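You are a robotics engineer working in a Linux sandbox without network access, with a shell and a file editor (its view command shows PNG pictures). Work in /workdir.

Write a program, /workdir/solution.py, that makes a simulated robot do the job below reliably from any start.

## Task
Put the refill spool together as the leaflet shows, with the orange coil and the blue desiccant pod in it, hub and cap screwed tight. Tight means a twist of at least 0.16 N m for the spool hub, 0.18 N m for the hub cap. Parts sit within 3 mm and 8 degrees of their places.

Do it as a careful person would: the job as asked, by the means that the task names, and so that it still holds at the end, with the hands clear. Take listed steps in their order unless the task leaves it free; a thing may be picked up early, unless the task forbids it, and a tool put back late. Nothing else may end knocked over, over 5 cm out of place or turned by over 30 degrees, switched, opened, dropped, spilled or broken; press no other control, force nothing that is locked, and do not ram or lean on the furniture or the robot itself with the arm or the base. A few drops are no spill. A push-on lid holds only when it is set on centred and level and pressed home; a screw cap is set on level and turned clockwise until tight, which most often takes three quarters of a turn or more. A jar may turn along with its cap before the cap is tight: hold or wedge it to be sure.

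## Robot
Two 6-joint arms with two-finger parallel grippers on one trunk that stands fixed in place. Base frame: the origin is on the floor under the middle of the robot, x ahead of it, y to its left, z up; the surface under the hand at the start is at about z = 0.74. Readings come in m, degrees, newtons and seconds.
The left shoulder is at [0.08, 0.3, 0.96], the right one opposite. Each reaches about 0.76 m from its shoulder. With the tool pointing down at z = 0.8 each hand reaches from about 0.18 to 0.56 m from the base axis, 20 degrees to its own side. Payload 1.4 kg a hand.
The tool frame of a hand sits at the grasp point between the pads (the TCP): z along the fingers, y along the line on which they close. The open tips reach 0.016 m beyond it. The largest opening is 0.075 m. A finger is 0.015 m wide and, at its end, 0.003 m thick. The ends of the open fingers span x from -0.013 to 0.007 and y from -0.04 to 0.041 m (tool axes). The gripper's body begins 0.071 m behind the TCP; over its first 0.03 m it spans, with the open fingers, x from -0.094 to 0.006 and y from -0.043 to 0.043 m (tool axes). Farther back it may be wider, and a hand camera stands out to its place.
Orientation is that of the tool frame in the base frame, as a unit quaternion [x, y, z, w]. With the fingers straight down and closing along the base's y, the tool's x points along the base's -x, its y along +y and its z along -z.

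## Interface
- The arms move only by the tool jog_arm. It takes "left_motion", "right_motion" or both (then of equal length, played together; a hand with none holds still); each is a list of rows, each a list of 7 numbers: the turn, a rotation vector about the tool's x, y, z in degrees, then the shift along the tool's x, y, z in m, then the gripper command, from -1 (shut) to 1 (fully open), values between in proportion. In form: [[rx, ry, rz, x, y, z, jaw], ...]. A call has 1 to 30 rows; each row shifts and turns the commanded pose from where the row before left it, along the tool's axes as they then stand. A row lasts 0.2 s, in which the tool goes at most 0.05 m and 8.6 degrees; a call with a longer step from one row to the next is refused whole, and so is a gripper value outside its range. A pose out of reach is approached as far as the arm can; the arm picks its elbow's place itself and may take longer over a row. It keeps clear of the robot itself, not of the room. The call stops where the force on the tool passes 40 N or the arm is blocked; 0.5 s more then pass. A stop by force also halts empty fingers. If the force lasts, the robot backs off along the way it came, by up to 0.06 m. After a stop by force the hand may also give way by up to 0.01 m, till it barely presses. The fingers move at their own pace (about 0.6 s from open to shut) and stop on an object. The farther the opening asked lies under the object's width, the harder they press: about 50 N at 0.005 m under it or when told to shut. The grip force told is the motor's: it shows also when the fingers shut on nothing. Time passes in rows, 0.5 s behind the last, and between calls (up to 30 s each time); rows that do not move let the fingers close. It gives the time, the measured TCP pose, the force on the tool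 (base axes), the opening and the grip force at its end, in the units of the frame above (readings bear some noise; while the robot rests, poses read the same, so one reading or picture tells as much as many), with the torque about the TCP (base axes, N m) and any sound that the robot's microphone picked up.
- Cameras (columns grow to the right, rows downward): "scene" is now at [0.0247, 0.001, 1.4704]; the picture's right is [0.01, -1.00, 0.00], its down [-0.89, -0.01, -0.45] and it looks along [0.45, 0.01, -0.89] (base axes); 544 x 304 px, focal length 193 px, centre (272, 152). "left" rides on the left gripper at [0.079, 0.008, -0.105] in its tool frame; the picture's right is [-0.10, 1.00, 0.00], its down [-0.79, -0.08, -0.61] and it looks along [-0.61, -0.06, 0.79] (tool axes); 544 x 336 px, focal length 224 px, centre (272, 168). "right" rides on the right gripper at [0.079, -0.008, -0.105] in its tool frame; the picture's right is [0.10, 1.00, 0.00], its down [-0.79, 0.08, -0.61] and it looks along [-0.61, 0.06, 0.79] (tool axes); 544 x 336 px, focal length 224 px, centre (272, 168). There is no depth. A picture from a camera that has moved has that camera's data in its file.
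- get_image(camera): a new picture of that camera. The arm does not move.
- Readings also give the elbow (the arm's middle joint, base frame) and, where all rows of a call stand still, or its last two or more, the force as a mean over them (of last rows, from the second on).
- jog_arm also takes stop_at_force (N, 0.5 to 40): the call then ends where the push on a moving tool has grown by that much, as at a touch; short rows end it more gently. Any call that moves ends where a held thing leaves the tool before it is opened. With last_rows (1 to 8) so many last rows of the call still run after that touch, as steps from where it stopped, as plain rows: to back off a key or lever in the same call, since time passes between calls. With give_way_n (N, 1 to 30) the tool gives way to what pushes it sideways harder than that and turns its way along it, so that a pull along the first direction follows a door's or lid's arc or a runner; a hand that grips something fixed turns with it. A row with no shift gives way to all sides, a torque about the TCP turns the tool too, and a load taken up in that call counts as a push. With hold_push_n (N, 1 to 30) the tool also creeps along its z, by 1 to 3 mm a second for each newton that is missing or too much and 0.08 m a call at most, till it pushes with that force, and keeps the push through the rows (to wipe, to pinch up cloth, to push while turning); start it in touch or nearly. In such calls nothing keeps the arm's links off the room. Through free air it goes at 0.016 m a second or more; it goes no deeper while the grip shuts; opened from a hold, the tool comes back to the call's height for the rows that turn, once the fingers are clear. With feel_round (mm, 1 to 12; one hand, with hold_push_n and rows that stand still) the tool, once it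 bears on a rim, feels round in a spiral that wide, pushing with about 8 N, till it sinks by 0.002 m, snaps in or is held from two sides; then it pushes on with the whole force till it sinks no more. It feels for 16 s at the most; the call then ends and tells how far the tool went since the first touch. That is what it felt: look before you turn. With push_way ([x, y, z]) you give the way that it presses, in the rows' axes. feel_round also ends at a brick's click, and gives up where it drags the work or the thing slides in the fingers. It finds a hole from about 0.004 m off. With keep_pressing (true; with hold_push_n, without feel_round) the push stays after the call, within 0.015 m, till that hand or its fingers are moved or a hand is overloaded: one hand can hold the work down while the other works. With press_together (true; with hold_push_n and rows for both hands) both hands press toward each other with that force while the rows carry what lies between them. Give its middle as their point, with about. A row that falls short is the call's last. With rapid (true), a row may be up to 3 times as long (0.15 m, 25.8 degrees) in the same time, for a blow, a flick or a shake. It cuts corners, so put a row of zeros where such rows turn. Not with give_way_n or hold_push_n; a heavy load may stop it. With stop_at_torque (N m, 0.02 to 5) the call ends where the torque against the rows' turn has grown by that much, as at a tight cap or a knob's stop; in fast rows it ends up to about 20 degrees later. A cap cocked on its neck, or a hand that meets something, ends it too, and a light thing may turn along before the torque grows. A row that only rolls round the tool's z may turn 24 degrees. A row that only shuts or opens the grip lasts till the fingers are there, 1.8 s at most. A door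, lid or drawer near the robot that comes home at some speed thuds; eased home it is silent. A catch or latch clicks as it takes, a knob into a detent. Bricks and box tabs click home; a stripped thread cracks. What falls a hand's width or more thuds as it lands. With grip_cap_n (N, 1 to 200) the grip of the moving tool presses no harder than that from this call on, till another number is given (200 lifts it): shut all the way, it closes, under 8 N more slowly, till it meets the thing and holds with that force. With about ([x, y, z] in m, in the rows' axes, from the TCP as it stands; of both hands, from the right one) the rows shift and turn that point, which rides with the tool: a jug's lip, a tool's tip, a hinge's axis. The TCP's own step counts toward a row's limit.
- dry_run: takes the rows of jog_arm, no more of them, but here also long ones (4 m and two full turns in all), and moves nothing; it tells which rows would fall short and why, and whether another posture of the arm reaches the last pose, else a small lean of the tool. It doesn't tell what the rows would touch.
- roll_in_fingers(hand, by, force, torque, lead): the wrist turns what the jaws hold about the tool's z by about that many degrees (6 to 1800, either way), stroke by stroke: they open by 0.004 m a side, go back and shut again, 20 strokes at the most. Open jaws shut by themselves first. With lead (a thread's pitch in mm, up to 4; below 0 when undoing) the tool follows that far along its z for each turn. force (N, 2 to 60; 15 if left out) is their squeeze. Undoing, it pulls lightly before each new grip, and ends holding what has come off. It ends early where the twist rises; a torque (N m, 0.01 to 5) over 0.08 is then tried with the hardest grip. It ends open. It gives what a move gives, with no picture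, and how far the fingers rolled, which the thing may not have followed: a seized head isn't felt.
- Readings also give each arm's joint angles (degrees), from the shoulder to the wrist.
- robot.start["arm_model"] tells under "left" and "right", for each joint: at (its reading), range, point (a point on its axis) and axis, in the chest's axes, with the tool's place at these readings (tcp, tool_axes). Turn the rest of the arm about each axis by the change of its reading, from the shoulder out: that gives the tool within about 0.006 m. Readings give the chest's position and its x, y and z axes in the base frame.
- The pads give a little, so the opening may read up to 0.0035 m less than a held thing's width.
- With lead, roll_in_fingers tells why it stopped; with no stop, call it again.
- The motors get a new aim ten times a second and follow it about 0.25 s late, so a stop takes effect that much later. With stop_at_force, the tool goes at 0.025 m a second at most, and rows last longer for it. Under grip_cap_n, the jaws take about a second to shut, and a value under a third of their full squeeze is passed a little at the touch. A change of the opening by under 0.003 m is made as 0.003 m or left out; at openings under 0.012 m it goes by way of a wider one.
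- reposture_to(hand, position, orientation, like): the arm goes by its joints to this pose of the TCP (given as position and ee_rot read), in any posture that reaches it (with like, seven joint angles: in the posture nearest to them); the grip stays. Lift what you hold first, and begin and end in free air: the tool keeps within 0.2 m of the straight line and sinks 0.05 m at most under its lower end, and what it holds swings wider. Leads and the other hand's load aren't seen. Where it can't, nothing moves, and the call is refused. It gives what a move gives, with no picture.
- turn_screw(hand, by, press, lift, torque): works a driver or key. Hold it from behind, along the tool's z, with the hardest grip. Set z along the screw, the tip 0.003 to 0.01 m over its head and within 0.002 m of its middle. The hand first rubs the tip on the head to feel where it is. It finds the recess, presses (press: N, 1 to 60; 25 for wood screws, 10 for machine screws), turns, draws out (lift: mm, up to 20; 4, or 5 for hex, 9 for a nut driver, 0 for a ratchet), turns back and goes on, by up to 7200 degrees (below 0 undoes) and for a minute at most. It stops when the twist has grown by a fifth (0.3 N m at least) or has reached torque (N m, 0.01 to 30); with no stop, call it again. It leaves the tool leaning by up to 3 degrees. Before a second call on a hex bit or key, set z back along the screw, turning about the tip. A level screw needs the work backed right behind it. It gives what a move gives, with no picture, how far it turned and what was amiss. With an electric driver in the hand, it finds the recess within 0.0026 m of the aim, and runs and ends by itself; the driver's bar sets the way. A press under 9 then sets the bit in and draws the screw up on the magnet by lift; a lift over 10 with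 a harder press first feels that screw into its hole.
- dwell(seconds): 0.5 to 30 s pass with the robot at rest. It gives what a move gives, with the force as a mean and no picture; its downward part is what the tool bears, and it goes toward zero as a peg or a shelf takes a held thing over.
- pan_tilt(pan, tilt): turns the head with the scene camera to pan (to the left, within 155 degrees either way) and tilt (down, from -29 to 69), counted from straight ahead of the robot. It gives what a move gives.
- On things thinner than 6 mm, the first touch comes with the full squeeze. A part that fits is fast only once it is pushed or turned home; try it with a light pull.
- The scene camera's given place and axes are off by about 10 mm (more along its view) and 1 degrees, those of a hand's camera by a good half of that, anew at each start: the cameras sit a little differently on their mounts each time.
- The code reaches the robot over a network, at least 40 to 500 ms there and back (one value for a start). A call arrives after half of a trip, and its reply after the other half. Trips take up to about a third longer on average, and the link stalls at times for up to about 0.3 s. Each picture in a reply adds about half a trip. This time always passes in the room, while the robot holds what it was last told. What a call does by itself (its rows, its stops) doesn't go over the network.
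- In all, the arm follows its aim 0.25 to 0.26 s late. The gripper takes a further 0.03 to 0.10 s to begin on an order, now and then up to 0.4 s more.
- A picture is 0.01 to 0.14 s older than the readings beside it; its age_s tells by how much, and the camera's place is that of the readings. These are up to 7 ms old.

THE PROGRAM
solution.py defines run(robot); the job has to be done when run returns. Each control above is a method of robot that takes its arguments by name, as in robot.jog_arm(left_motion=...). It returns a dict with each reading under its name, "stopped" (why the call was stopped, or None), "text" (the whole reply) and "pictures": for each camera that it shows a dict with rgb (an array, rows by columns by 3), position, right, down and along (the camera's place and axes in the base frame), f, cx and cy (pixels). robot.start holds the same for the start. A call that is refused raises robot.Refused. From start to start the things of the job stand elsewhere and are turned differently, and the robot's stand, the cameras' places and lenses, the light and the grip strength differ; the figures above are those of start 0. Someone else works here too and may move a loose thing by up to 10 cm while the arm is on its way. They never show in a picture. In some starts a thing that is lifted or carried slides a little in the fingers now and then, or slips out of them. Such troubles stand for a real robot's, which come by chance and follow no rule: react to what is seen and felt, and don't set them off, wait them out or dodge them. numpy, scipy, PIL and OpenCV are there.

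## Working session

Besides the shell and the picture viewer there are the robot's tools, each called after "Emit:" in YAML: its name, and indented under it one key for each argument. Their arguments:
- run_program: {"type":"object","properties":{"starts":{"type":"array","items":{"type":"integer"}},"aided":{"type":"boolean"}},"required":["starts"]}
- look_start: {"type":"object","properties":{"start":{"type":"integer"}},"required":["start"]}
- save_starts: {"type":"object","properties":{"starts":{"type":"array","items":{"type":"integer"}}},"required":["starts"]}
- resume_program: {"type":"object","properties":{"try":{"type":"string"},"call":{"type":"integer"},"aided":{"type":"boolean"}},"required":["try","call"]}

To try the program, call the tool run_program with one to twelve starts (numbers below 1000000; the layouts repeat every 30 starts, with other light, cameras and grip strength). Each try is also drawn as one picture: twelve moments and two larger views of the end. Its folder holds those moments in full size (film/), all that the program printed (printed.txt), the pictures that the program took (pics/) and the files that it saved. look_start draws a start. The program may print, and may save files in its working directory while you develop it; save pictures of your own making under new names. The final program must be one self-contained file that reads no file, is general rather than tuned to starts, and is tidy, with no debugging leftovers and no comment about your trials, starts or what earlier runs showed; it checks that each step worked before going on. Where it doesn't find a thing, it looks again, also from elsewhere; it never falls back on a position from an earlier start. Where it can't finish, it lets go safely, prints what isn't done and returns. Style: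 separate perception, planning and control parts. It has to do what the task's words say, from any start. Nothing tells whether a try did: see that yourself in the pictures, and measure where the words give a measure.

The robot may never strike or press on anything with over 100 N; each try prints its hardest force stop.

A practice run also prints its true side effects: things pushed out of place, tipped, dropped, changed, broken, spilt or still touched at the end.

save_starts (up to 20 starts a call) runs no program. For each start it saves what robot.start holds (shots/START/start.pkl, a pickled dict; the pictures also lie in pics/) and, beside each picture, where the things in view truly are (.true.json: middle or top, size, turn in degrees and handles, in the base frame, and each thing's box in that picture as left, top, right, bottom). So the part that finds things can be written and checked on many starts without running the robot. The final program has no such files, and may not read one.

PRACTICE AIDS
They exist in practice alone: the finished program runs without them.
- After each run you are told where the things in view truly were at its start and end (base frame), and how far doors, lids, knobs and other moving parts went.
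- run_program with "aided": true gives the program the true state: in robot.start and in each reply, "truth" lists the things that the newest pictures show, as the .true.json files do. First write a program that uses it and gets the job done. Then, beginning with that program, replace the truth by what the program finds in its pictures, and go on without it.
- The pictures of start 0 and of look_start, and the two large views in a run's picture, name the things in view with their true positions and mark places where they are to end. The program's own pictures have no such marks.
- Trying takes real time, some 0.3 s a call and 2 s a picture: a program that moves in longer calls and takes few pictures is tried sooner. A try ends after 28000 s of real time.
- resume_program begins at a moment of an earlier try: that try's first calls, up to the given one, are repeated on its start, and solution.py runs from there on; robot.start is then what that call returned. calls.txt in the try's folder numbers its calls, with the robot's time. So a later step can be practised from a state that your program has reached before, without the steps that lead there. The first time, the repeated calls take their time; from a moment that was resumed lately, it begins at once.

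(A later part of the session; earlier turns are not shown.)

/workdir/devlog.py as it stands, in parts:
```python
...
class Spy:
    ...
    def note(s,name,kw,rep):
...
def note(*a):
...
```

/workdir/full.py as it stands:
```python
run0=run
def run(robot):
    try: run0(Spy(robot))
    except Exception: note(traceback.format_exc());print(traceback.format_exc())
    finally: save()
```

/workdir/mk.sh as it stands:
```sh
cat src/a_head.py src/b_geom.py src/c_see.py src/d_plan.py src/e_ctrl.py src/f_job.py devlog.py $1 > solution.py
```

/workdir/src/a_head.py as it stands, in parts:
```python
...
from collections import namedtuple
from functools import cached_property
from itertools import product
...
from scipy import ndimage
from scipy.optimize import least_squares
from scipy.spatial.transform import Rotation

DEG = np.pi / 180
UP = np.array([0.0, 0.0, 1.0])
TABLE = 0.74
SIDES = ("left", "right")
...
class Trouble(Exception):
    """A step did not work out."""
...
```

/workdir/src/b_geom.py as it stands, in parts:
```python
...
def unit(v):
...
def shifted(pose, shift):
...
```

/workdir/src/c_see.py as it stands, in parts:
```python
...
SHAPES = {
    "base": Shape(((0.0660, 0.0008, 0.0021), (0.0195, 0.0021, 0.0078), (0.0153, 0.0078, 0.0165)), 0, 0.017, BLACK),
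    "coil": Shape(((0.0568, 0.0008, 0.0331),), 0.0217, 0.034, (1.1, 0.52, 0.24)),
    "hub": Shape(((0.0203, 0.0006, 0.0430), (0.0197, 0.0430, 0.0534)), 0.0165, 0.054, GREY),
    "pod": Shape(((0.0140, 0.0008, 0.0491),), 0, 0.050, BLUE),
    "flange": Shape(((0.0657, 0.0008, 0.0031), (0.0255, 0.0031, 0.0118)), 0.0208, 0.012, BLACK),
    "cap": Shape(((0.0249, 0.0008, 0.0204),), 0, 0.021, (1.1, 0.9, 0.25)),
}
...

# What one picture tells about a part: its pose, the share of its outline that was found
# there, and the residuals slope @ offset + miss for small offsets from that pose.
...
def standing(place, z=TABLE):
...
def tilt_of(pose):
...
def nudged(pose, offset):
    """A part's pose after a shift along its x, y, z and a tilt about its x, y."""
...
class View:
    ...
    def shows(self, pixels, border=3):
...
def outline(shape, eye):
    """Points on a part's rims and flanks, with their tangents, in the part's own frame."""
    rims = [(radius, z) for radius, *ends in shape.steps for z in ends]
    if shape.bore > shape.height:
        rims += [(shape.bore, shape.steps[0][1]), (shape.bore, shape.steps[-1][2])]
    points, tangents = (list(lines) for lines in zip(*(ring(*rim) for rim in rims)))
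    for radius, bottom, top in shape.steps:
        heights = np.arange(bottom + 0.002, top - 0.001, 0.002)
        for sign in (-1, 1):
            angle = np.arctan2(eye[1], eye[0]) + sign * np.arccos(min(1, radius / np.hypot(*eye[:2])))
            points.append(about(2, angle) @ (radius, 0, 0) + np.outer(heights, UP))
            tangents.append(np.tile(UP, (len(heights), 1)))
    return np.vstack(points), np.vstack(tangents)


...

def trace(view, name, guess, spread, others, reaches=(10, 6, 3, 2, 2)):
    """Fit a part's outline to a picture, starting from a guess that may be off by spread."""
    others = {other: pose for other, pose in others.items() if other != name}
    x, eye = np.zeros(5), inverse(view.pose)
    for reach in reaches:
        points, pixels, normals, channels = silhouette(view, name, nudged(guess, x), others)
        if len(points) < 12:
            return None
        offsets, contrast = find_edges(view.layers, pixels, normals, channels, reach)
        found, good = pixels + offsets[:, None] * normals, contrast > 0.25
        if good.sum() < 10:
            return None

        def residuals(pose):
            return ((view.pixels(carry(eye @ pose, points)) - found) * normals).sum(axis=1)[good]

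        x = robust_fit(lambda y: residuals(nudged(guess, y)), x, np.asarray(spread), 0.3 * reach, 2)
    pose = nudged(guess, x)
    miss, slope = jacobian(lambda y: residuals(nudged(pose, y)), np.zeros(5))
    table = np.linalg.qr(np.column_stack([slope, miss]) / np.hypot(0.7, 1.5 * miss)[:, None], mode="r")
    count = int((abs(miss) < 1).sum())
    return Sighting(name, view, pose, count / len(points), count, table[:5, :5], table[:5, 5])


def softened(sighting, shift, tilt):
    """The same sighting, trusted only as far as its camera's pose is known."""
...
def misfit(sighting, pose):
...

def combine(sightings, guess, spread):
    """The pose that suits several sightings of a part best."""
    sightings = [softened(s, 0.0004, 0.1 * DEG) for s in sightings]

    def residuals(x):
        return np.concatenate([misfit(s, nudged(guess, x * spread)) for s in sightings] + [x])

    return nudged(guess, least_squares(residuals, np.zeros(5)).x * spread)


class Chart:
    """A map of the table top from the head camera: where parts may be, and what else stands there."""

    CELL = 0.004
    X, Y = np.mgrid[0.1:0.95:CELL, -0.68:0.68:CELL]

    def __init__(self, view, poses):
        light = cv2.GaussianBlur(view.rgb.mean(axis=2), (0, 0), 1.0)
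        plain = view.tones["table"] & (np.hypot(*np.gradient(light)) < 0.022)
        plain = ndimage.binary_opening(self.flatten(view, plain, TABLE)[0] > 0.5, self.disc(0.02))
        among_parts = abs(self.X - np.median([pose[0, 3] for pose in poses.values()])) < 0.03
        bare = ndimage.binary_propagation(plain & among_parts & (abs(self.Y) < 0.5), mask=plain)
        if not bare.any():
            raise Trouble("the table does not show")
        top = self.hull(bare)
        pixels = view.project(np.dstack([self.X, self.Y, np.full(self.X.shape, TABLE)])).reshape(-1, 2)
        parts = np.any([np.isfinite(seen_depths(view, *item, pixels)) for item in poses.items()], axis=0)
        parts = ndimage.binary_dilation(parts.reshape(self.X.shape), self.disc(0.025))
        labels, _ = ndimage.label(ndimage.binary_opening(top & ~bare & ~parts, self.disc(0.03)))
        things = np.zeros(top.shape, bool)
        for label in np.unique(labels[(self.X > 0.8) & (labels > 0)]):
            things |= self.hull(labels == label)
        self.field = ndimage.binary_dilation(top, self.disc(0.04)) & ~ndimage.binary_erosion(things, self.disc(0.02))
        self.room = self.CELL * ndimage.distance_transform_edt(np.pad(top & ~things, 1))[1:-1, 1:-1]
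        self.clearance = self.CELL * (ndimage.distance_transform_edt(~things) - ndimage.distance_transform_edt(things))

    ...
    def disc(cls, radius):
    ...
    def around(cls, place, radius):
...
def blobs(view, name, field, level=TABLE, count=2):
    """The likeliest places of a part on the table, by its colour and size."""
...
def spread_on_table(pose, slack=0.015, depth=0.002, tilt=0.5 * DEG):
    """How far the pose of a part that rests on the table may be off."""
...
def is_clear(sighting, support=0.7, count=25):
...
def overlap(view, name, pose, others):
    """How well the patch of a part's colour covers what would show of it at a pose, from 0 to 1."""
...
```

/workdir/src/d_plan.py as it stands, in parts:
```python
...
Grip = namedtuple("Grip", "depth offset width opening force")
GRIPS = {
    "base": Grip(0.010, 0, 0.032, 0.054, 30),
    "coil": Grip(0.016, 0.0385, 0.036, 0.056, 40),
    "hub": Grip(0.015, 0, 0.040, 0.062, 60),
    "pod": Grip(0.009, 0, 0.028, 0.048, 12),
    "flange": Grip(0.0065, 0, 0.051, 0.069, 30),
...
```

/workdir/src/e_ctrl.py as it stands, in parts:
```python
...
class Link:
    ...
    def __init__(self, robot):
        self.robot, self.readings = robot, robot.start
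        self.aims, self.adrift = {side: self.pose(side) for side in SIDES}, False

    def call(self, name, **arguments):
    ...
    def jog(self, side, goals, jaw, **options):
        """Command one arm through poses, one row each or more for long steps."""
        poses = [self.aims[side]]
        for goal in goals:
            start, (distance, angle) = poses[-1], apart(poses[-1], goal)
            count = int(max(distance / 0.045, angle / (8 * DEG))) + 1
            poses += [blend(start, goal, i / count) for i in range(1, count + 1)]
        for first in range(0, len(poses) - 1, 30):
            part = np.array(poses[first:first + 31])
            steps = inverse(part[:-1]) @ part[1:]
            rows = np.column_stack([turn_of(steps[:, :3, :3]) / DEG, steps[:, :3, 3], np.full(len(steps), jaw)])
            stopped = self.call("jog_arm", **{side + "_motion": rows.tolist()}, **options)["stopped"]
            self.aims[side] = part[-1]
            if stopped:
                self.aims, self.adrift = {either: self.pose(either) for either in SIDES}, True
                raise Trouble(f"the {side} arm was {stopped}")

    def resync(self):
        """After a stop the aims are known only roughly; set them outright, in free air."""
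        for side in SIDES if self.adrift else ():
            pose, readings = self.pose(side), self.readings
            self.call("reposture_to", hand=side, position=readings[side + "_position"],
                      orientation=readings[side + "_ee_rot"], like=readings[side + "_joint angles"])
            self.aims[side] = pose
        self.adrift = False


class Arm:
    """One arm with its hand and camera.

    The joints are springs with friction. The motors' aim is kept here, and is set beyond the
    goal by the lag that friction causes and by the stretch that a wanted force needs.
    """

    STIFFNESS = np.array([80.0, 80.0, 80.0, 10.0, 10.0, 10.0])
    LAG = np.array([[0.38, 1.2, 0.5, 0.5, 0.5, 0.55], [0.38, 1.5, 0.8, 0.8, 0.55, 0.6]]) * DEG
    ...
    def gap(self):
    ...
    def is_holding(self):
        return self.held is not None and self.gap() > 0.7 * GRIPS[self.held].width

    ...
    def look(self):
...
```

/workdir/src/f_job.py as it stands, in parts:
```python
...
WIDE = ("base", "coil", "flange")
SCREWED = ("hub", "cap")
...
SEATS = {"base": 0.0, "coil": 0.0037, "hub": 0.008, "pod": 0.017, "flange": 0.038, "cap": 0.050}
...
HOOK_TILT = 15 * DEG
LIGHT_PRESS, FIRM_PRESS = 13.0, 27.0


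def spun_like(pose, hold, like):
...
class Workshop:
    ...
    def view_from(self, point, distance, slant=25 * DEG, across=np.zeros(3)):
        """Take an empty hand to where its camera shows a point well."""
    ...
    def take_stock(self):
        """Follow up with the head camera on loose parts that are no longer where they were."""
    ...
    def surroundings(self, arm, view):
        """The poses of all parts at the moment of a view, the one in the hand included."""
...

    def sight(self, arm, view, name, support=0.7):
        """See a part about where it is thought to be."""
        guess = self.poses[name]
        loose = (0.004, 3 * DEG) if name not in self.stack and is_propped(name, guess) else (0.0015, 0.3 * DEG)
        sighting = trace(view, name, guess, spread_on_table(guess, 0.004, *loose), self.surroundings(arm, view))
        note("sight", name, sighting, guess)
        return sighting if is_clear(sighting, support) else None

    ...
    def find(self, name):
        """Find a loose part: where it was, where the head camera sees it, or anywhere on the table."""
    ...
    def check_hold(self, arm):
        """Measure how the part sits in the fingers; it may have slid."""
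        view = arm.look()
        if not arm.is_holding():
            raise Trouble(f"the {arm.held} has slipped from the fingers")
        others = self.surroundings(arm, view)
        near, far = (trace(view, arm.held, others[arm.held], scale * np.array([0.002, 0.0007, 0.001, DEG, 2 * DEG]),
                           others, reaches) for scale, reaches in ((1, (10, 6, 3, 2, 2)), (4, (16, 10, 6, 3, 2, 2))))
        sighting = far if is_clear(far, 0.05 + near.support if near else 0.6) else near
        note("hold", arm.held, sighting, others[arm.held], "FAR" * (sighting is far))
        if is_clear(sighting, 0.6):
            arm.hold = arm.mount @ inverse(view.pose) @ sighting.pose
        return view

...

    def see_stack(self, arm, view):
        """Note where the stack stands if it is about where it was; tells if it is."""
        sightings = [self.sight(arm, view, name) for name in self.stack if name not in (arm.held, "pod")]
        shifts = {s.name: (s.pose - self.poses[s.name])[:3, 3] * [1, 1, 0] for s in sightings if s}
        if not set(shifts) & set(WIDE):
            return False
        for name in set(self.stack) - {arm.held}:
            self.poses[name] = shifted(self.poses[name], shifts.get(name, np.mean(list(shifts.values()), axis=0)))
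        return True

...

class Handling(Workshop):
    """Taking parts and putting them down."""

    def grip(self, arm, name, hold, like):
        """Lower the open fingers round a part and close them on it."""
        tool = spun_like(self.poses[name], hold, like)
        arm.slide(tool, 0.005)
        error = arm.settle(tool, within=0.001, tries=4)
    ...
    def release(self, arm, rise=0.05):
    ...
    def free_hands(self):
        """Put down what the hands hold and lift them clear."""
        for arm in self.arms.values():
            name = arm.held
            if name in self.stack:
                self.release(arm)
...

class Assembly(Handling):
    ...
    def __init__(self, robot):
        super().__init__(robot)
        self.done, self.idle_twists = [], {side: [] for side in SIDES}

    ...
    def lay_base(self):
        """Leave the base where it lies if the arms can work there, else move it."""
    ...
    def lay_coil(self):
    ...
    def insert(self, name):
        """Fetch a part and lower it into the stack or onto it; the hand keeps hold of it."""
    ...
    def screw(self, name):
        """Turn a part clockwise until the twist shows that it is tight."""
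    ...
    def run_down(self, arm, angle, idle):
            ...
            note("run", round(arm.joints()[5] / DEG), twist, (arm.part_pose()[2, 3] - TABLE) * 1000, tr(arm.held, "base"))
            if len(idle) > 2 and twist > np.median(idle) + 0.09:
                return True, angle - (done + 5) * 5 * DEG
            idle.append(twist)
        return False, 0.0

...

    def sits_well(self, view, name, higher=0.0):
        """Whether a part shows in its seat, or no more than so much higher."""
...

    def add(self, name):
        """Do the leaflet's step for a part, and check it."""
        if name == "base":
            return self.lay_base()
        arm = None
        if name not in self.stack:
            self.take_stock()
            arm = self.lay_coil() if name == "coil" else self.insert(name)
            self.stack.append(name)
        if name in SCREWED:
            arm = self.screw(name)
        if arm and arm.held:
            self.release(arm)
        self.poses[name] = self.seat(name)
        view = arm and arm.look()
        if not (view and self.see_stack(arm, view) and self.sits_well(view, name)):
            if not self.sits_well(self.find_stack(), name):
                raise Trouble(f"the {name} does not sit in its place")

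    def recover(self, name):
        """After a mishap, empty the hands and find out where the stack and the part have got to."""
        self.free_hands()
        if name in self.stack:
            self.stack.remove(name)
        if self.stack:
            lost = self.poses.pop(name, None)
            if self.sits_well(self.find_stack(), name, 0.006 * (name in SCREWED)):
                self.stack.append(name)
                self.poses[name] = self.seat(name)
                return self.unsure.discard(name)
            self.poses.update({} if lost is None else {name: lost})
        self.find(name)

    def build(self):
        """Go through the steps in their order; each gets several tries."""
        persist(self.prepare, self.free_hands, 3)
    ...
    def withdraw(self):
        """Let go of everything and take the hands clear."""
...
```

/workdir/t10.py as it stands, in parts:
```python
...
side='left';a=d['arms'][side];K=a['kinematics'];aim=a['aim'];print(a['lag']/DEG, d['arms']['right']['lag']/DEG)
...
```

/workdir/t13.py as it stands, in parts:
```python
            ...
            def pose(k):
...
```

```bash
cd /workdir && python3 - <<'EOF'
def sub(f,pairs):
    s=open(f).read()
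    for a,b in pairs:
        assert s.count(a)==1,(f,a,s.count(a))
        s=s.replace(a,b)
    open(f,'w').write(s)
sub('src/c_see.py',[
('''        heights = np.arange(bottom + 0.002, top - 0.001, 0.002)
''','''        heights = np.arange(bottom + 0.002, top - 0.001, 0.002 / max(np.hypot(*unit(eye)[:2]), 0.2))
'''),
('''        self.field = ndimage.binary_dilation(top, self.disc(0.04)) & ~ndimage.binary_erosion(things, self.disc(0.02))
''','''        self.field = (ndimage.binary_dilation(top, self.disc(0.04)) & ~ndimage.binary_erosion(things, self.disc(0.02))
                      & (self.X < self.DEPTH))
'''),
('''    CELL = 0.004
''','''    CELL, DEPTH = 0.004, 0.74
'''),
('0.0249, 0.0008, 0.0204','0.0250, 0.0008, 0.0204'),
('''def combine(sightings, guess, spread):
    """The pose that suits several sightings of a part best."""
    sightings = [softened(s, 0.0004, 0.1 * DEG) for s in sightings]

    def residuals(x):
        return np.concatenate([misfit(s, nudged(guess, x * spread)) for s in sightings] + [x])

    return nudged(guess, least_squares(residuals, np.zeros(5)).x * spread)


''',''),
])
sub('src/a_head.py',[('from scipy.optimize import least_squares\n','')])
sub('src/d_plan.py',[
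('Grip(0.010, 0, 0.032, 0.054, 30)','Grip(0.007, 0, 0.0305, 0.054, 40)'),
('Grip(0.016, 0.0385, 0.036, 0.056, 40)','Grip(0.016, 0.0385, 0.038, 0.056, 40)'),
])
sub('src/e_ctrl.py',[
('self.gap() > 0.7 * GRIPS[self.held].width','abs(self.gap() - GRIPS[self.held].width) < 0.006'),
])
s=open('src/f_job.py').read()
a=s.index('    def see_stack(');b=s.index('class Handling(')
s=s[:a]+'''    def see_stack(self, arm, view, doubted=None):
        """Note where the stack stands if it is about where it was; tells if it is.

        A doubted part may hide some of the others, but does not count as a sign of the stack.
        """
        sightings = [self.sight(arm, view, name) for name in self.stack if name not in (arm.held, doubted, "pod")]
        shifts = {s.name: (s.pose - self.poses[s.name])[:3, 3] * [1, 1, 0] for s in sightings if s}
        if not set(shifts) & set(WIDE):
            return False
        for name in set(self.stack) - {arm.held}:
            self.poses[name] = shifted(self.poses[name], shifts.get(name, np.mean(list(shifts.values()), axis=0)))
        return True

    def move_stack(self, place):
        self.poses.update({name: standing(place, TABLE + SEATS[name]) for name in self.stack if name in self.poses})

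    def seek_stack(self, arm, view, doubted=None):
        """Note where the stack stands, even if it has been moved; tells if it shows."""
        if self.see_stack(arm, view, doubted):
            return True
        was, field = dict(self.poses), self.chart.field & Chart.around(self.poses["base"][:2, 3], 0.14)
        if "flange" in self.poses and "flange" not in self.stack:
            field &= ~Chart.around(self.poses["flange"][:2, 3], 0.04)
        for top in [name for name in reversed(self.stack) if name in WIDE][:1 + (doubted in WIDE)]:
            for place, _ in blobs(view, top, field, TABLE + SEATS[top]):
                self.move_stack(place)
                sighting = trace(view, top, self.poses[top], spread_on_table(self.poses[top]),
                                 self.surroundings(arm, view), FAR)
                note("sight", top, sighting, was[top], "SOUGHT")
                if is_clear(sighting, 0.5):
                    self.move_stack(sighting.pose[:2, 3])
                    if self.see_stack(arm, view, doubted):
                        return True
        self.poses.update(was)
        return False

    def sits_well(self, view, name):
        """Whether a part shows in its seat; a screwed one may be anywhere on its thread."""
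        seat, others = self.seat(name), {other: self.poses[other] for other in self.stack if other != name}
        if name == "pod":
            note("overlap", overlap(view, name, seat, others))
            return overlap(view, name, seat, others) > 0.5
        sighting = trace(view, name, seat, (0.002, 0.002, 0.003, 2 * DEG, 2 * DEG), others)
        note("sight", name, sighting, seat, "SEAT")
        if not is_clear(sighting, 0.6, 20):
            return False
        top = (sighting.pose - seat)[:3] @ (0, 0, SHAPES[name].height, 1)
        aside, above = (0.005, 0.008) if name in SCREWED else (0.002 if name == "coil" else 0.003, 0.0035)
        return np.hypot(*top[:2]) < aside and -0.004 < top[2] < above and tilt_of(sighting.pose) < 5 * DEG

    def inspect(self, name):
        """Whether the stack's top part sits well, as an empty hand sees it from the side."""
        for distance, slant in ((0.12, 40 * DEG), (0.18, 55 * DEG), (0.24, 25 * DEG)):
            arm = self.view_from(self.poses["base"][:3, 3] + 0.03 * UP, distance, slant)
            view = arm.look()
            if self.seek_stack(arm, view, name) and self.sits_well(view, name):
                return True
        return False


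'''+s[b:]
a=s.index('    def sits_well(self, view, name, higher');b=s.index('    def build(')
s=s[:a]+'''    def add(self, name):
        """Do the leaflet's step for a part, and check it."""
        if name == "base":
            return self.lay_base()
        arm = None
        if name not in self.stack:
            self.take_stock()
            arm = self.lay_coil() if name == "coil" else self.insert(name)
            self.stack.append(name)
        if name in SCREWED:
            arm = self.screw(name)
        if arm and arm.held:
            self.release(arm)
        self.poses[name] = self.seat(name)
        view = arm and arm.look()
        if not (view and self.see_stack(arm, view, name) and self.sits_well(view, name)) and not self.inspect(name):
            raise Trouble(f"the {name} does not sit in its place")

    def recover(self, name):
        """After a mishap, empty the hands and find out where the part has got to."""
        self.withdraw()
        self.link.resync()
        self.stack = list(self.done)
        last = self.poses.pop(name, None)
        if self.stack and (last is None or np.linalg.norm((last - self.poses["base"])[:2, 3]) < 0.05):
            self.poses[name] = self.seat(name)
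            self.stack.append(name)
            if self.inspect(name):
                return self.unsure.discard(name)
            del self.stack[-1], self.poses[name]
        if last is not None:
            self.poses[name] = last
        self.find(name)

'''+s[b:]
open('src/f_job.py','w').write(s)
sub('src/f_job.py',[
('def sight(self, arm, view, name, support=0.7):','def sight(self, arm, view, name):'),
('return sighting if is_clear(sighting, support) else None','return sighting if is_clear(sighting, 0.62) else None'),
('for scale, reaches in ((1, (10, 6, 3, 2, 2)), (4, (16, 10, 6, 3, 2, 2))))','for scale, reaches in ((1, NEAR), (4, FAR)))'),
('''        """Put down what the hands hold and lift them clear."""
''','''        """Put down what the hands hold and lift them clear."""
        self.link.call("dwell", seconds=1)
'''),
('{side: [] for side in SIDES}','{side: [USUAL_TWIST] * 3 for side in SIDES}'),
('LIGHT_PRESS, FIRM_PRESS = 13.0, 27.0\n','LIGHT_PRESS, FIRM_PRESS = 13.0, 27.0\nUSUAL_TWIST = 0.08\n'),
('''            if len(idle) > 2 and twist > np.median(idle) + 0.09:
                return True, angle - (done + 5) * 5 * DEG
            idle.append(twist)
''','''            if twist < 2.5 * USUAL_TWIST:
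                idle.append(twist)
            if twist > np.median(idle) + 0.09:
                return True, angle - (done + 5) * 5 * DEG
'''),
])
sub('src/c_see.py',[
('def trace(view, name, guess, spread, others, reaches=(10, 6, 3, 2, 2)):','def trace(view, name, guess, spread, others, reaches=NEAR):'),
('''# What one picture tells''','''# How many pixels an outline is sought on either side, round by round.
NEAR, FAR = (10, 6, 3, 2, 2), (16, 10, 6, 3, 2, 2)

# What one picture tells'''),
])
EOF
python3 t13.py; grep -n "least_squares" src/*.py
```

```text
('base', 'held') 2 support [0.98 0.99 0.99] dz 1.3 +- 0.3 n 108.5
('base', 'stack') 101 support [0.89 0.96 0.99] dz 1.1 +- 0.5 n 43.0
('base', 'table') 13 support [1. 1. 1.] dz 0.7 +- 0.4 n 143.0
('cap', 'held') 20 support [0.84 0.89 0.98] dz 0.1 +- 1.1 n 54.0
('cap', 'stack') 41 support [0.87 0.91 0.95] dz 2.0 +- 1.3 n 78.0
('cap', 'table') 11 support [0.95 0.98 0.99] dz -0.9 +- 1.1 n 81.0
('coil', 'held') 11 support [0.83 0.86 0.91] dz 2.1 +- 0.6 n 99.0
('coil', 'stack') 78 support [0.43 0.91 0.96] dz 1.0 +- 0.5 n 89.5
('coil', 'table') 21 support [0.84 0.85 0.87] dz 1.2 +- 0.5 n 116.0
('flange', 'held') 12 support [0.63 0.77 0.97] dz 1.0 +- 0.4 n 147.5
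('flange', 'stack') 56 support [0.79 0.9  0.96] dz 0.9 +- 0.4 n 87.0
('flange', 'table') 14 support [0.86 0.89 0.92] dz 0.8 +- 0.4 n 174.5
('hub', 'held') 13 support [0.7  0.78 0.82] dz 0.0 +- 0.9 n 85.0
('hub', 'stack') 52 support [0.75 0.82 0.85] dz -0.0 +- 1.0 n 68.0
('hub', 'table') 19 support [0.76 0.8  0.82] dz -3.0 +- 2.6 n 117.0
('pod', 'held') 14 support [0.68 0.73 0.88] dz 0.8 +- 0.8 n 55.0
('pod', 'table') 14 support [0.9  0.97 1.  ] dz 0.6 +- 0.9 n 79.5
```

```bash
cd /workdir && python3 - <<'EOF'
s=open('src/e_ctrl.py').read()
a=s.index("    def resync(self):");b=s.index("class Arm:")
s=s[:a]+'''    def resync(self):
        """After a stop an arm's aim is known only roughly; set it outright, in free air."""
        for side in sorted(self.adrift):
            pose, readings = self.pose(side), self.readings
            with suppress(Trouble):
                self.call("reposture_to", hand=side, position=readings[side + "_position"],
                          orientation=readings[side + "_ee_rot"], like=readings[side + "_joint angles"])
                self.aims[side] = pose
                self.adrift.remove(side)


'''+s[b:]
s=s.replace("for side in SIDES}, False","for side in SIDES}, set()").replace("for either in SIDES}, True","for either in SIDES}, set(SIDES)")
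open('src/e_ctrl.py','w').write(s)
s=open('src/a_head.py').read()
s=s.replace("from functools","from contextlib import suppress\nfrom functools")
open('src/a_head.py','w').write(s)
EOF
sh mk.sh full.py; python3 -c "import solution" ; rm -f out.txt
```

```text
(no output)
```

Emit:
run_program:
  starts: [0,2,3,4,9,10,11,12]
  aided: true

```text
start 0: the program ran to its end; ended at 1116 s after 539 calls; force stops 0; side effects: none; picture: runs/035_start0/film.png
truly, at the start (base frame, m): spool base middle [0.409, 0.25, 0.748], turned 29.0 degrees; filament coil middle [0.383, 0.004, 0.757], turned -120.0 degrees; desiccant pod middle [0.542, -0.041, 0.765], turned -4.0 degrees; top flange middle [0.531, -0.299, 0.746], turned 125.0 degrees; spool hub middle [0.56, 0.058, 0.76], turned -165.0 degrees; hub cap middle [0.371, -0.229, 0.75], turned -69.0 degrees
truly, at the end (base frame, m): spool base middle [0.406, 0.238, 0.748], turned 24.0 degrees; filament coil middle [0.406, 0.238, 0.761], turned -83.0 degrees; top flange middle [0.406, 0.238, 0.784], turned -177.0 degrees; hub cap middle [0.406, 0.238, 0.8], turned -29.0 degrees
The spool is put together, with hub and cap screwed tight.

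start 2: the program ran to its end; ended at 988 s after 464 calls; force stops 0; side effects: none; picture: runs/035_start2/film.png
truly, at the start (base frame, m): spool base middle [0.361, -0.034, 0.748], turned 4.0 degrees; filament coil middle [0.511, 0.081, 0.757], turned -94.0 degrees; desiccant pod middle [0.413, -0.339, 0.765], turned -167.0 degrees; top flange middle [0.494, -0.21, 0.746], turned -93.0 degrees; spool hub middle [0.421, 0.352, 0.76], turned 110.0 degrees; hub cap middle [0.323, -0.176, 0.75], turned -67.0 degrees
truly, at the end (base frame, m): spool base middle [0.353, -0.029, 0.748], turned -12.0 degrees; filament coil middle [0.352, -0.03, 0.761], turned -122.0 degrees; desiccant pod middle [0.353, -0.029, 0.782], turned -104.0 degrees; top flange middle [0.352, -0.03, 0.784], turned -65.0 degrees; spool hub middle [0.353, -0.029, 0.775], turned 113.0 degrees; hub cap middle [0.353, -0.029, 0.8], turned -76.0 degrees
The spool is put together, with hub and cap screwed tight.

start 3: the program ran to its end; ended at 1070 s after 545 calls; force stops 0; side effects: none; picture: runs/035_start3/film.png
truly, at the start (base frame, m): spool base middle [0.593, -0.052, 0.748], turned -166.0 degrees; filament coil middle [0.692, 0.205, 0.757], turned 120.0 degrees; desiccant pod middle [0.473, 0.066, 0.765], turned -9.0 degrees; top flange middle [0.584, -0.341, 0.746], turned 69.0 degrees; spool hub middle [0.453, -0.03, 0.76], turned -167.0 degrees; hub cap middle [0.466, -0.183, 0.75], turned 82.0 degrees
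truly, at the end (base frame, m): spool base middle [0.487, 0.189, 0.748], turned -152.0 degrees; filament coil middle [0.487, 0.189, 0.761], turned 86.0 degrees; top flange middle [0.487, 0.189, 0.784], turned 112.0 degrees; hub cap middle [0.487, 0.189, 0.8], turned 97.0 degrees
The spool is put together, with hub and cap screwed tight.

start 4: the program ran to its end; ended at 919 s after 467 calls; force stops 0; side effects: none; picture: runs/035_start4/film.png
truly, at the start (base frame, m): spool base middle [0.463, -0.041, 0.748], turned -12.0 degrees; filament coil middle [0.597, 0.14, 0.757], turned 10.0 degrees; desiccant pod middle [0.459, -0.387, 0.765], turned -75.0 degrees; top flange middle [0.527, -0.221, 0.746], turned 176.0 degrees; spool hub middle [0.604, -0.092, 0.76], turned -111.0 degrees; hub cap middle [0.392, -0.229, 0.75], turned -39.0 degrees
truly, at the end (base frame, m): spool base middle [0.431, 0.001, 0.748], turned -5.0 degrees; filament coil middle [0.431, 0.001, 0.761], turned -44.0 degrees; desiccant pod middle [0.431, 0.002, 0.782], turned -35.0 degrees; top flange middle [0.431, 0.001, 0.784], turned -156.0 degrees; spool hub middle [0.431, 0.001, 0.775], turned 143.0 degrees; hub cap middle [0.431, 0.001, 0.8], turned -28.0 degrees
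The spool is put together, with hub and cap screwed tight.

start 9: the program ran to its end; ended at 984 s after 482 calls; force stops 0; side effects: none; picture: runs/035_start9/film.png
truly, at the start (base frame, m): spool base middle [0.574, 0.053, 0.748], turned 5.0 degrees; filament coil middle [0.6, 0.239, 0.757], turned -22.0 degrees; desiccant pod middle [0.478, -0.297, 0.765], turned -94.0 degrees; top flange middle [0.543, -0.146, 0.746], turned 173.0 degrees; spool hub middle [0.377, 0.214, 0.76], turned -165.0 degrees; hub cap middle [0.373, 0.114, 0.75], turned 5.0 degrees
truly, at the end (base frame, m): spool base middle [0.457, -0.004, 0.748], turned -22.0 degrees; top flange middle [0.457, -0.004, 0.784], turned -171.0 degrees; hub cap middle [0.457, -0.004, 0.8], turned -38.0 degrees
The spool is put together, with hub and cap screwed tight.

start 10: the program ran to its end; ended at 929 s after 453 calls; force stops 0; side effects: none; picture: runs/035_start10/film.png
truly, at the start (base frame, m): spool base middle [0.435, -0.011, 0.748], turned 40.0 degrees; filament coil middle [0.513, 0.293, 0.757], turned 4.0 degrees; desiccant pod middle [0.628, -0.111, 0.765], turned 70.0 degrees; top flange middle [0.495, -0.257, 0.746], turned -123.0 degrees; spool hub middle [0.487, 0.122, 0.76], turned 13.0 degrees; hub cap middle [0.351, -0.208, 0.75], turned -4.0 degrees
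truly, at the end (base frame, m): spool base middle [0.45, -0.012, 0.748], turned 35.0 degrees; filament coil middle [0.45, -0.012, 0.761], turned -41.0 degrees; desiccant pod middle [0.45, -0.011, 0.782], turned 89.0 degrees; top flange middle [0.45, -0.012, 0.784], turned -95.0 degrees; spool hub middle [0.45, -0.012, 0.775], turned 127.0 degrees; hub cap middle [0.45, -0.012, 0.8], turned -12.0 degrees
The spool is put together, with hub and cap screwed tight.

start 11: the program ran to its end; ended at 1010 s after 494 calls; force stops 0; side effects: none; picture: runs/035_start11/film.png
truly, at the start (base frame, m): spool base middle [0.529, 0.038, 0.748], turned -157.0 degrees; filament coil middle [0.622, 0.222, 0.757], turned 80.0 degrees; desiccant pod middle [0.408, 0.013, 0.765], turned 174.0 degrees; top flange middle [0.554, -0.246, 0.746], turned -103.0 degrees; spool hub middle [0.401, 0.219, 0.76], turned 152.0 degrees; hub cap middle [0.519, -0.11, 0.75], turned 104.0 degrees
truly, at the end (base frame, m): spool base middle [0.489, 0.11, 0.748], turned -177.0 degrees; filament coil middle [0.489, 0.11, 0.761], turned -4.0 degrees; top flange middle [0.489, 0.11, 0.784], turned -99.0 degrees; hub cap middle [0.489, 0.11, 0.8], turned 90.0 degrees
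The spool is put together, with hub and cap screwed tight.

start 12: the program ran to its end; ended at 994 s after 464 calls; force stops 0; side effects: none; picture: runs/035_start12/film.png
truly, at the start (base frame, m): spool base middle [0.497, 0.051, 0.748], turned -126.0 degrees; filament coil middle [0.564, 0.28, 0.757], turned 148.0 degrees; desiccant pod middle [0.434, 0.194, 0.765], turned -178.0 degrees; top flange middle [0.588, -0.266, 0.746], turned 174.0 degrees; spool hub middle [0.368, 0.245, 0.76], turned 84.0 degrees; hub cap middle [0.6, -0.107, 0.75], turned 26.0 degrees
truly, at the end (base frame, m): spool base middle [0.397, 0.027, 0.748], turned -156.0 degrees; filament coil middle [0.397, 0.027, 0.761], turned 98.0 degrees; desiccant pod middle [0.396, 0.027, 0.782], turned 158.0 degrees; top flange middle [0.397, 0.027, 0.784], turned -149.0 degrees; spool hub middle [0.397, 0.027, 0.775], turned 136.0 degrees; hub cap middle [0.397, 0.027, 0.8], turned 29.0 degrees
The spool is put together, with hub and cap screwed tight.
```

```bash
cd /workdir && python3 summ.py 8 && python3 twists.py 035
```

```text
035_start0 1110s [BASE@42] coL <56:SLIP> coL <75:SLIP> coL [COIL@113] huR~ huL h11 t7/0.39 [HUB@284] poL h12 [POD@311] flR~ flL h12 [FLANGE@368] caR~ caL h-0 h6 t4/0.41 [CAP@537]
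035_start10 918s [BASE@43] coL [COIL@66] huL~ huL~ huL h11 t23/0.29 [HUB@255] poR h10 [POD@285] flR h10 [FLANGE@318] caR h6 t3/0.39 [CAP@450]
035_start11 999s baL [BASE@61] coL [COIL@86] huL~ huL h1 h1 h13 t4/0.28 [HUB@261] poL poL h8 [POD@294] flR h10 [FLANGE@328] caR~ caL h7 t2/0.43 [CAP@491]
035_start12 986s baL [BASE@63] coL [COIL@85] huL~ huL~ huR h12 t3/0.43 [HUB@255] poL poL h11 [POD@285] flR h11 [FLANGE@321] caR h7 t4/0.36 [CAP@462]
035_start2 980s [BASE@43] coL <77:the coil does not sit in its place> coR [COIL@107] huL~ huL h10 t3/0.47 [HUB@257] poR h-3 h11 [POD@299] flR h12 [FLANGE@331] caR h6 t4/0.38 [CAP@462]
035_start3 1063s baR <52:the fingers did not close on the base> baR [BASE@76] coL [COIL@108] huL~ huL h11 t4/0.27 [HUB@263] poL h-4 h11 [POD@313] flR h9 [FLANGE@352] caR~ caL h6 t20/0.40 [CAP@543]
035_start4 908s baR [BASE@64] coL [COIL@91] huR~ huL h11 t6/0.47 [HUB@254] poR poR h10 [POD@288] flR h11 [FLANGE@325] caR caR h6 t4/0.34 [CAP@464]
035_start9 972s baL [BASE@60] coL [COIL@82] huL~ huL h15 t7/0.44 [HUB@243] poR h9 [POD@273] flR h9 [FLANGE@306] caR caL h7 t30/0.39 [CAP@479]
035_start0 DONE hub idle [0.08 0.12 0.15] last 0.2079 tight [0.07 0.15 0.24 0.25 0.21 0.23 0.39] turned -698 base -3
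035_start0 DONE cap idle [0.05 0.09 0.11] last 0.2409 tight [0.18 0.24 0.3  0.41] turned -715 base -2
035_start10 DONE hub idle [0.09 0.11 0.15] last 0.2273 tight [ 0.05  0.01 -0.    0.02  0.02  0.05  0.01  0.06  0.03  0.04  0.04 -0.
  0.02 -0.    0.02 -0.03 -0.    0.08  0.15  0.23  0.27  0.28  0.29] turned -698 base -3
035_start10 DONE cap idle [0.08 0.1  0.12] last 0.3384 tight [0.3  0.33 0.39] turned -714 base -3
035_start11 DONE hub idle [0.07 0.11 0.16] last 0.2925 tight [0.16 0.26 0.27 0.28] turned -698 base -2
035_start11 DONE cap idle [0.02 0.09 0.15] last 0.4114 tight [0.36 0.43] turned -740 base -28
035_start12 DONE hub idle [0.05 0.09 0.12] last 0.3047 tight [0.23 0.21 0.43] turned -713 base -17
035_start12 DONE cap idle [0.04 0.07 0.1 ] last 0.2087 tight [0.2  0.28 0.32 0.36] turned -713 base -3
035_start2 DONE hub idle [0.04 0.08 0.11] last 0.3213 tight [0.24 0.21 0.47] turned -708 base -11
035_start2 DONE cap idle [0.06 0.08 0.1 ] last 0.2508 tight [0.24 0.28 0.36 0.38] turned -714 base -3
035_start3 DONE hub idle [0.06 0.1  0.13] last 0.2875 tight [0.18 0.24 0.28 0.27] turned -697 base -2
035_start3 DONE cap idle [0.08 0.11 0.17] last 0.3583 tight [0.04 0.04 0.08 0.05 0.07 0.01 0.07 0.09 0.04 0.07 0.04 0.03 0.07 0.06
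 0.02 0.05 0.03 0.39 0.36 0.4 ] turned -721 base -6
035_start4 DONE hub idle [0.07 0.1  0.13] last 0.1953 tight [0.11 0.18 0.23 0.26 0.26 0.47] turned -697 base 0
035_start4 DONE cap idle [0.01 0.05 0.1 ] last 0.1792 tight [0.18 0.25 0.26 0.34] turned -716 base -3
035_start9 DONE hub idle [0.07 0.1  0.12] last 0.2075 tight [0.09 0.13 0.21 0.25 0.24 0.27 0.44] turned -699 base -3
035_start9 DONE cap idle [0.08 0.11 0.14] last 0.1988 tight [-0.09 -0.05 -0.03 -0.04 -0.02 -0.02  0.01  0.01 -0.04 -0.01 -0.    0.
 -0.01  0.01  0.01 -0.    0.02 -0.01 -0.04  0.04  0.04  0.04  0.08  0.11
  0.09  0.2   0.19  0.31  0.3   0.39] turned -729 base -3
```

View /workdir/runs/035_start0/film.png

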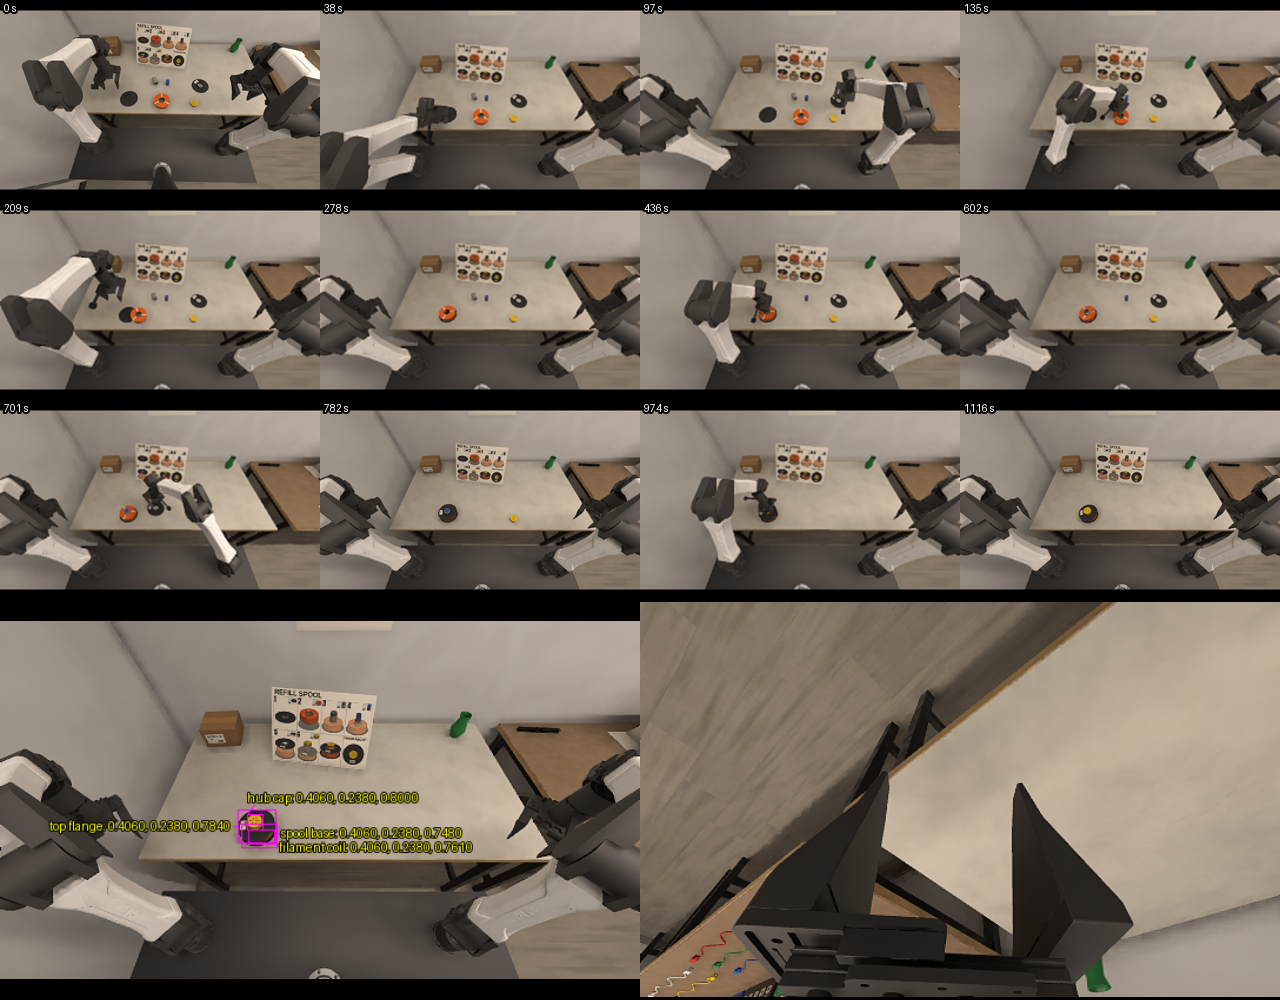

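```bash
cd /workdir && grep -h "hook" runs/035*/out.txt | cut -c1-130 | awk '{printf "%s\n",$0}' | sed 's/  */ /g' ; echo; grep -nE "coil|base" runs/035_start2/out.txt | sed -n 2,24p | cut -c1-150; echo; grep -E "base" runs/035_start3/out.txt | head -14 | cut -c1-150;  grep -h "grip base" runs/035*/out.txt
```

```text
168 385s hook hub 1 [-0.06 0.2 0.24] [-0.14 0.47 -0.01] depth [-0.39 1.4 10.87]
306 650s hook pod 1 [-0.24 0.09 -0.53] [-0.23 0.79 -0.52] depth [ 0.22 0.87 12.41]
361 766s hook flange 1 [ 0.15 1.2 -0.49] [-1.18 0.95 0.6 ] depth [-0.25 0.76 12.49]
415 879s hook cap 1 [-2.02 1.38 -1.07] [-2.94 0.98 -0.49] depth [-5.3 1.19 -0.38]
431 914s hook cap -1 [-0.74 0.74 0.03] [-2.6 1.5 -0.5] depth [-0.79 1.05 6.12]
127 298s hook hub 1 [-0.46 0.59 -0.17] [-0.28 0.89 -1.11] depth [-0.83 0.43 10.57]
280 586s hook pod 1 [0.26 0.34 1.32] [-2.09 -0.46 -2.8 ] depth [-0.38 1.47 10.34]
313 656s hook flange 1 [-0.5 -0.84 -1.49] [-2.23 -1.95 -3.7 ] depth [-1.04 0.25 9.89]
347 728s hook cap 1 [-2.04 -1.77 -1.65] [ 0.39 -0.27 -2.46] depth [-1.1 -0.33 6.44]
135 295s hook hub 1 [-0.66 0.73 0.07] [-0.37 -0.03 -0.22] depth [-5.01 -1.43 0.52]
145 321s hook hub -1 [ 0.52 -0.79 0.23] [-1.1 0.38 -0.68] depth [-3.81 1.41 1.17]
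159 352s hook hub 1 [ 0.68 -0.12 2.77] [-0.06 0.48 -0.34] depth [-0.18 0.46 13.05]
289 602s hook pod 1 [0.86 1.13 3.85] [0.35 1.28 0.3 ] depth [-0.67 1.21 7.76]
323 674s hook flange 1 [-0.31 0.1 0.88] [-0.21 -1.31 -2.2 ] depth [0.26 0.36 9.58]
379 790s hook cap 1 [2.27 0.89 0.94] [ 2.5 -0.26 1.02] depth [-0.05 1.69 7.46]
142 340s hook hub 1 [ 0.06 -0.36 0.13] [ 0.56 0.67 -3.48] depth [ 1.69 0.86 11.83]
280 617s hook pod 1 [-0.33 0.46 -1.02] [-0.17 -0.04 -0.91] depth [-0.43 -0.51 11.16]
316 695s hook flange 1 [0.87 0.17 1.61] [ 1.03 -1.2 0.93] depth [ 1.84 0.09 10.86]
350 771s hook cap 1 [-0.02 0.77 -0.35] [0.51 0.7 0.61] depth [-0.23 -0.83 7.14]
150 359s hook hub 1 [-0.2 -0.1 -0.55] [-1.07 0.6 -1.23] depth [ 1.13 2.25 10.01]
278 613s hook pod 1 [ 0.33 -0.45 -0.76] [-0.41 -0.08 -4.96] depth [-8.9 -5.21 -3.33]
294 649s hook pod -1 [-0.13 1.21 0.53] [-0.32 0.85 -1.31] depth [ 0.09 0.52 10.96]
324 715s hook flange 1 [ 0.25 0.05 -1.41] [ 0.43 -0.76 -1.27] depth [-0.35 -0.42 11.75]
353 778s hook cap 1 [0.24 0.46 0.62] [-0.63 -1.31 -2.34] depth [-1.3 -0.92 6.41]
163 355s hook hub 1 [-0.5 -0.53 -0.31] [-0.84 -0.97 -0.88] depth [-1.42 -0.2 10.98]
292 596s hook pod 1 [-0.41 0.73 -1.03] [-0.66 0.44 -4.82] depth [-6.19 5.86 -4.11]
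308 630s hook pod -1 [1. 0.81 0.48] [ 2.11 0.27 -1.51] depth [ 0.56 0.33 11.09]
343 701s hook flange 1 [-0.63 0.03 0.38] [ 1.04 -1.07 -0.11] depth [ 1.85 -1.81 8.54]
401 824s hook cap 1 [0.23 0.84 0.13] [-3.07 1.59 -2.95] depth [-2.16 2.65 5.84]
142 307s hook hub 1 [-0.26 0.64 -0.83] [0.25 0.95 0.81] depth [-0.7 1.51 10.53]
283 566s hook pod 1 [-0.76 0.33 0.68] [-0.98 0.23 -0.31] depth [-0.05 1.24 10.06]
317 634s hook flange 1 [-0.01 0.77 1. ] [-1.15 -0.5 -1.12] depth [-0.16 0.06 10.52]
352 710s hook cap 1 [-0.09 0.35 -1.03] [0.99 1.02 0.49] depth [-1.02 -0.41 5.83]
130 297s hook hub 1 [ 2.09 -1.46 2.11] [0.01 0.15 0.27] depth [-0.45 -0.6 14.76]
268 564s hook pod 1 [0.11 0.32 1.29] [0.1 0.43 0.11] depth [-1.1 -0.99 9.13]
301 634s hook flange 1 [ 0.07 -0.16 0.12] [-0.03 -0.73 0.56] depth [-1.09 -1.18 9.18]
335 715s hook cap 1 [-0.57 0.71 -0.47] [-0.47 0.61 1.12] depth [-0.68 0.04 6.6 ]

5:43 118s DONE base base [361. -34. 748.] y4.0 t0 coil [511.  81. 757.] y-94.0 t0 hub [421. 352. 760.] y110.0 t90 pod [ 413. -339.  765.] y-167.0 t0 f
6:45 129s plan coil left True 0.1848 [-32.  51. -14. -59.   0.   2.] [-55.  41.   3. -66.   1.   5.]
7:47 135s sight coil s0.93 n112 [-0.5 -1.1  0.3  0.1 -0. ] at [508.2  80.5 757.3] err [-3. -1.  0.] tilt 0
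8:49 139s sight coil s0.93 n114 [ 0.9 -0.1  0.1  0.  -0. ] at [509.   80.4 757.5] err [-2. -1.  0.] tilt 0
9:53 147s grip coil [ 0.19 -0.33 -0.22] 0.038 35.7
10:55 149s hold coil  s0.91 n101 [-0.  -0.8 -0.4  0.2 -0.2] at [507.6  81.2 778.5] err [-1. -1.  2.] tilt 1
11:57 153s hold coil  s0.86 n95 [-0.2 -0.1  0.   0.1  0. ] at [357.7 -35.2 791.6] err [-1. -2.  2.] tilt 1
12:57 153s sight base s1.00 n45 [ 3.3 -1.3  1.6  0.1 -0. ] at [360.6 -36.4 750.1] err [-0. -2.  2.] tilt 0
13:66 170s down coil [-1.41  2.35 -1.7 ] [ 0.94 -2.63  4.29]
14:70 175s sight base s1.00 n38 [-1.4 -0.4  0.6  0.   0. ] at [359.2 -36.8 749.1] err [-2. -3.  1.] tilt 0
15:70 175s sight coil SEAT s0.96 n109 [ 4.  -1.6  4.   1.1  2.5] at [363.9 -38.7 764.7] err [-3. -2.  1.] tilt 3
16:73 187s sight base s0.98 n80 [-2.3  3.5 -0.1  0.1  0. ] at [356.9 -33.3 748.4] err [-4.  1.  0.] tilt 0
17:73 187s sight coil SEAT s0.96 n133 [ 3.3 -3.2  4.6  1.1  2.6] at [361.  -36.8 765.3] err [-6.  0.  1.] tilt 3
18:75 191s sight base s0.89 n57 [ 1.1 -1.4 -0.5  0.1 -0. ] at [358.  -34.7 748. ] err [-3. -1.  0.] tilt 0
19:75 191s sight coil SEAT s0.94 n135 [ 2.6 -3.7  4.1  1.4  2.7] at [361.4 -38.8 764.8] err [-6. -2.  1.] tilt 3
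20:77 196s sight base s0.88 n81 [-0.1 -0.9 -0.9 -0.  -0.1] at [357.9 -35.6 747.6] err [-3. -2. -0.] tilt 0
21:77 196s sight coil SEAT s0.95 n126 [ 3.9 -3.2  4.4  1.   1. ] at [362.1 -39.1 765.1] err [-5. -2.  1.] tilt 3
22:77 196s TROUBLE the coil does not sit in its place
23:81 209s sight base s0.96 n79 [-0.8  2.1 -0.1  0.1  0. ] at [357.1 -33.5 748.4] err [-4.  0.  0.] tilt 0
24:81 209s sight coil SEAT s0.96 n132 [ 3.4 -3.1  4.6  1.1  2.7] at [361.3 -36.9 765.2] err [-6.  0.  1.] tilt 3
25:83 212s sight base s0.92 n56 [-0.3 -0.1 -0.3  0.1 -0. ] at [356.8 -33.6 748.2] err [-4.  0.  0.] tilt 0
26:83 212s sight coil SEAT s0.93 n134 [ 2.8 -3.5  4.1  1.5  2.6] at [360.4 -37.6 764.8] err [-7. -1.  1.] tilt 3
27:85 218s sight base s0.91 n85 [ 0.1 -0.6 -0.6 -0.  -0.1] at [356.9 -34.2 747.9] err [-4. -0. -0.] tilt 0

41 95s plan base right True 6.8428 [ 24.  56. -10. -88.   4.   0.] [ 52.  68. -36. -75.  -1.  -6.]
44 109s sight base s1.00 n106 [-0.5 -0.   2.1  0.2 -0.3] at [596.1 -53.  750.6] err [ 3. -1.  3.] tilt 0
46 112s sight base s1.00 n125 [ 0.  -1.1  0.6  0.1 -0.2] at [596.  -54.1 751.2] err [ 3. -2.  3.] tilt 0
52 123s grip base [ 0.51 -0.22  1.97] 0.0 27.6
52 123s TROUBLE the fingers did not close on the base
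58 140s sight base none
58 140s sight base s1.00 n147 [35.7 21.7 -3.3 -0.   0.4] at [631.8 -32.4 748. ] err [ 4. -0. -0.] tilt 0
58 140s plan base right True 6.8442 [ 25.  65. -29. -79.   4.  -0.] [ 52.  68. -36. -75.  -1.  -6.]
60 145s sight base s1.00 n107 [ 0.6 -2.7  2.5  0.1 -0.3] at [632.4 -35.  750.4] err [ 4. -3.  2.] tilt 0
62 148s sight base s1.00 n131 [-0.8  0.1  0.6  0.  -0.2] at [631.6 -34.9 751. ] err [ 4. -3.  3.] tilt 0
64 152s grip base [-0.08  0.65 -0.37] 0.0299 35.8
66 155s hold base  s0.90 n109 [ 4.9 -0.8  0.2  0.1 -0.2] at [635.6 -33.9 775.5] err [ 4. -3.  4.] tilt 0
68 160s hold base  s0.85 n103 [-0.1 -0.1  0.  -0.1 -0. ] at [455.6 201.8 776.6] err [ 6. -2.  5.] tilt 1
72 167s down base [ 0.54 -1.24 -1.63] [0.99 2.61 4.13]
49 120s grip base [ 0.11  0.49 -1.27] 0.0296 37.3
53 141s grip base [-0.03 -0.78  0.23] 0.0297 34.9
52 123s grip base [ 0.51 -0.22  1.97] 0.0 27.6
64 152s grip base [-0.08  0.65 -0.37] 0.0299 35.8
52 123s grip base [0.51 0.81 1.28] 0.03 37.5
50 127s grip base [ 0.59 -0.8  -0.47] 0.0295 35.9
```

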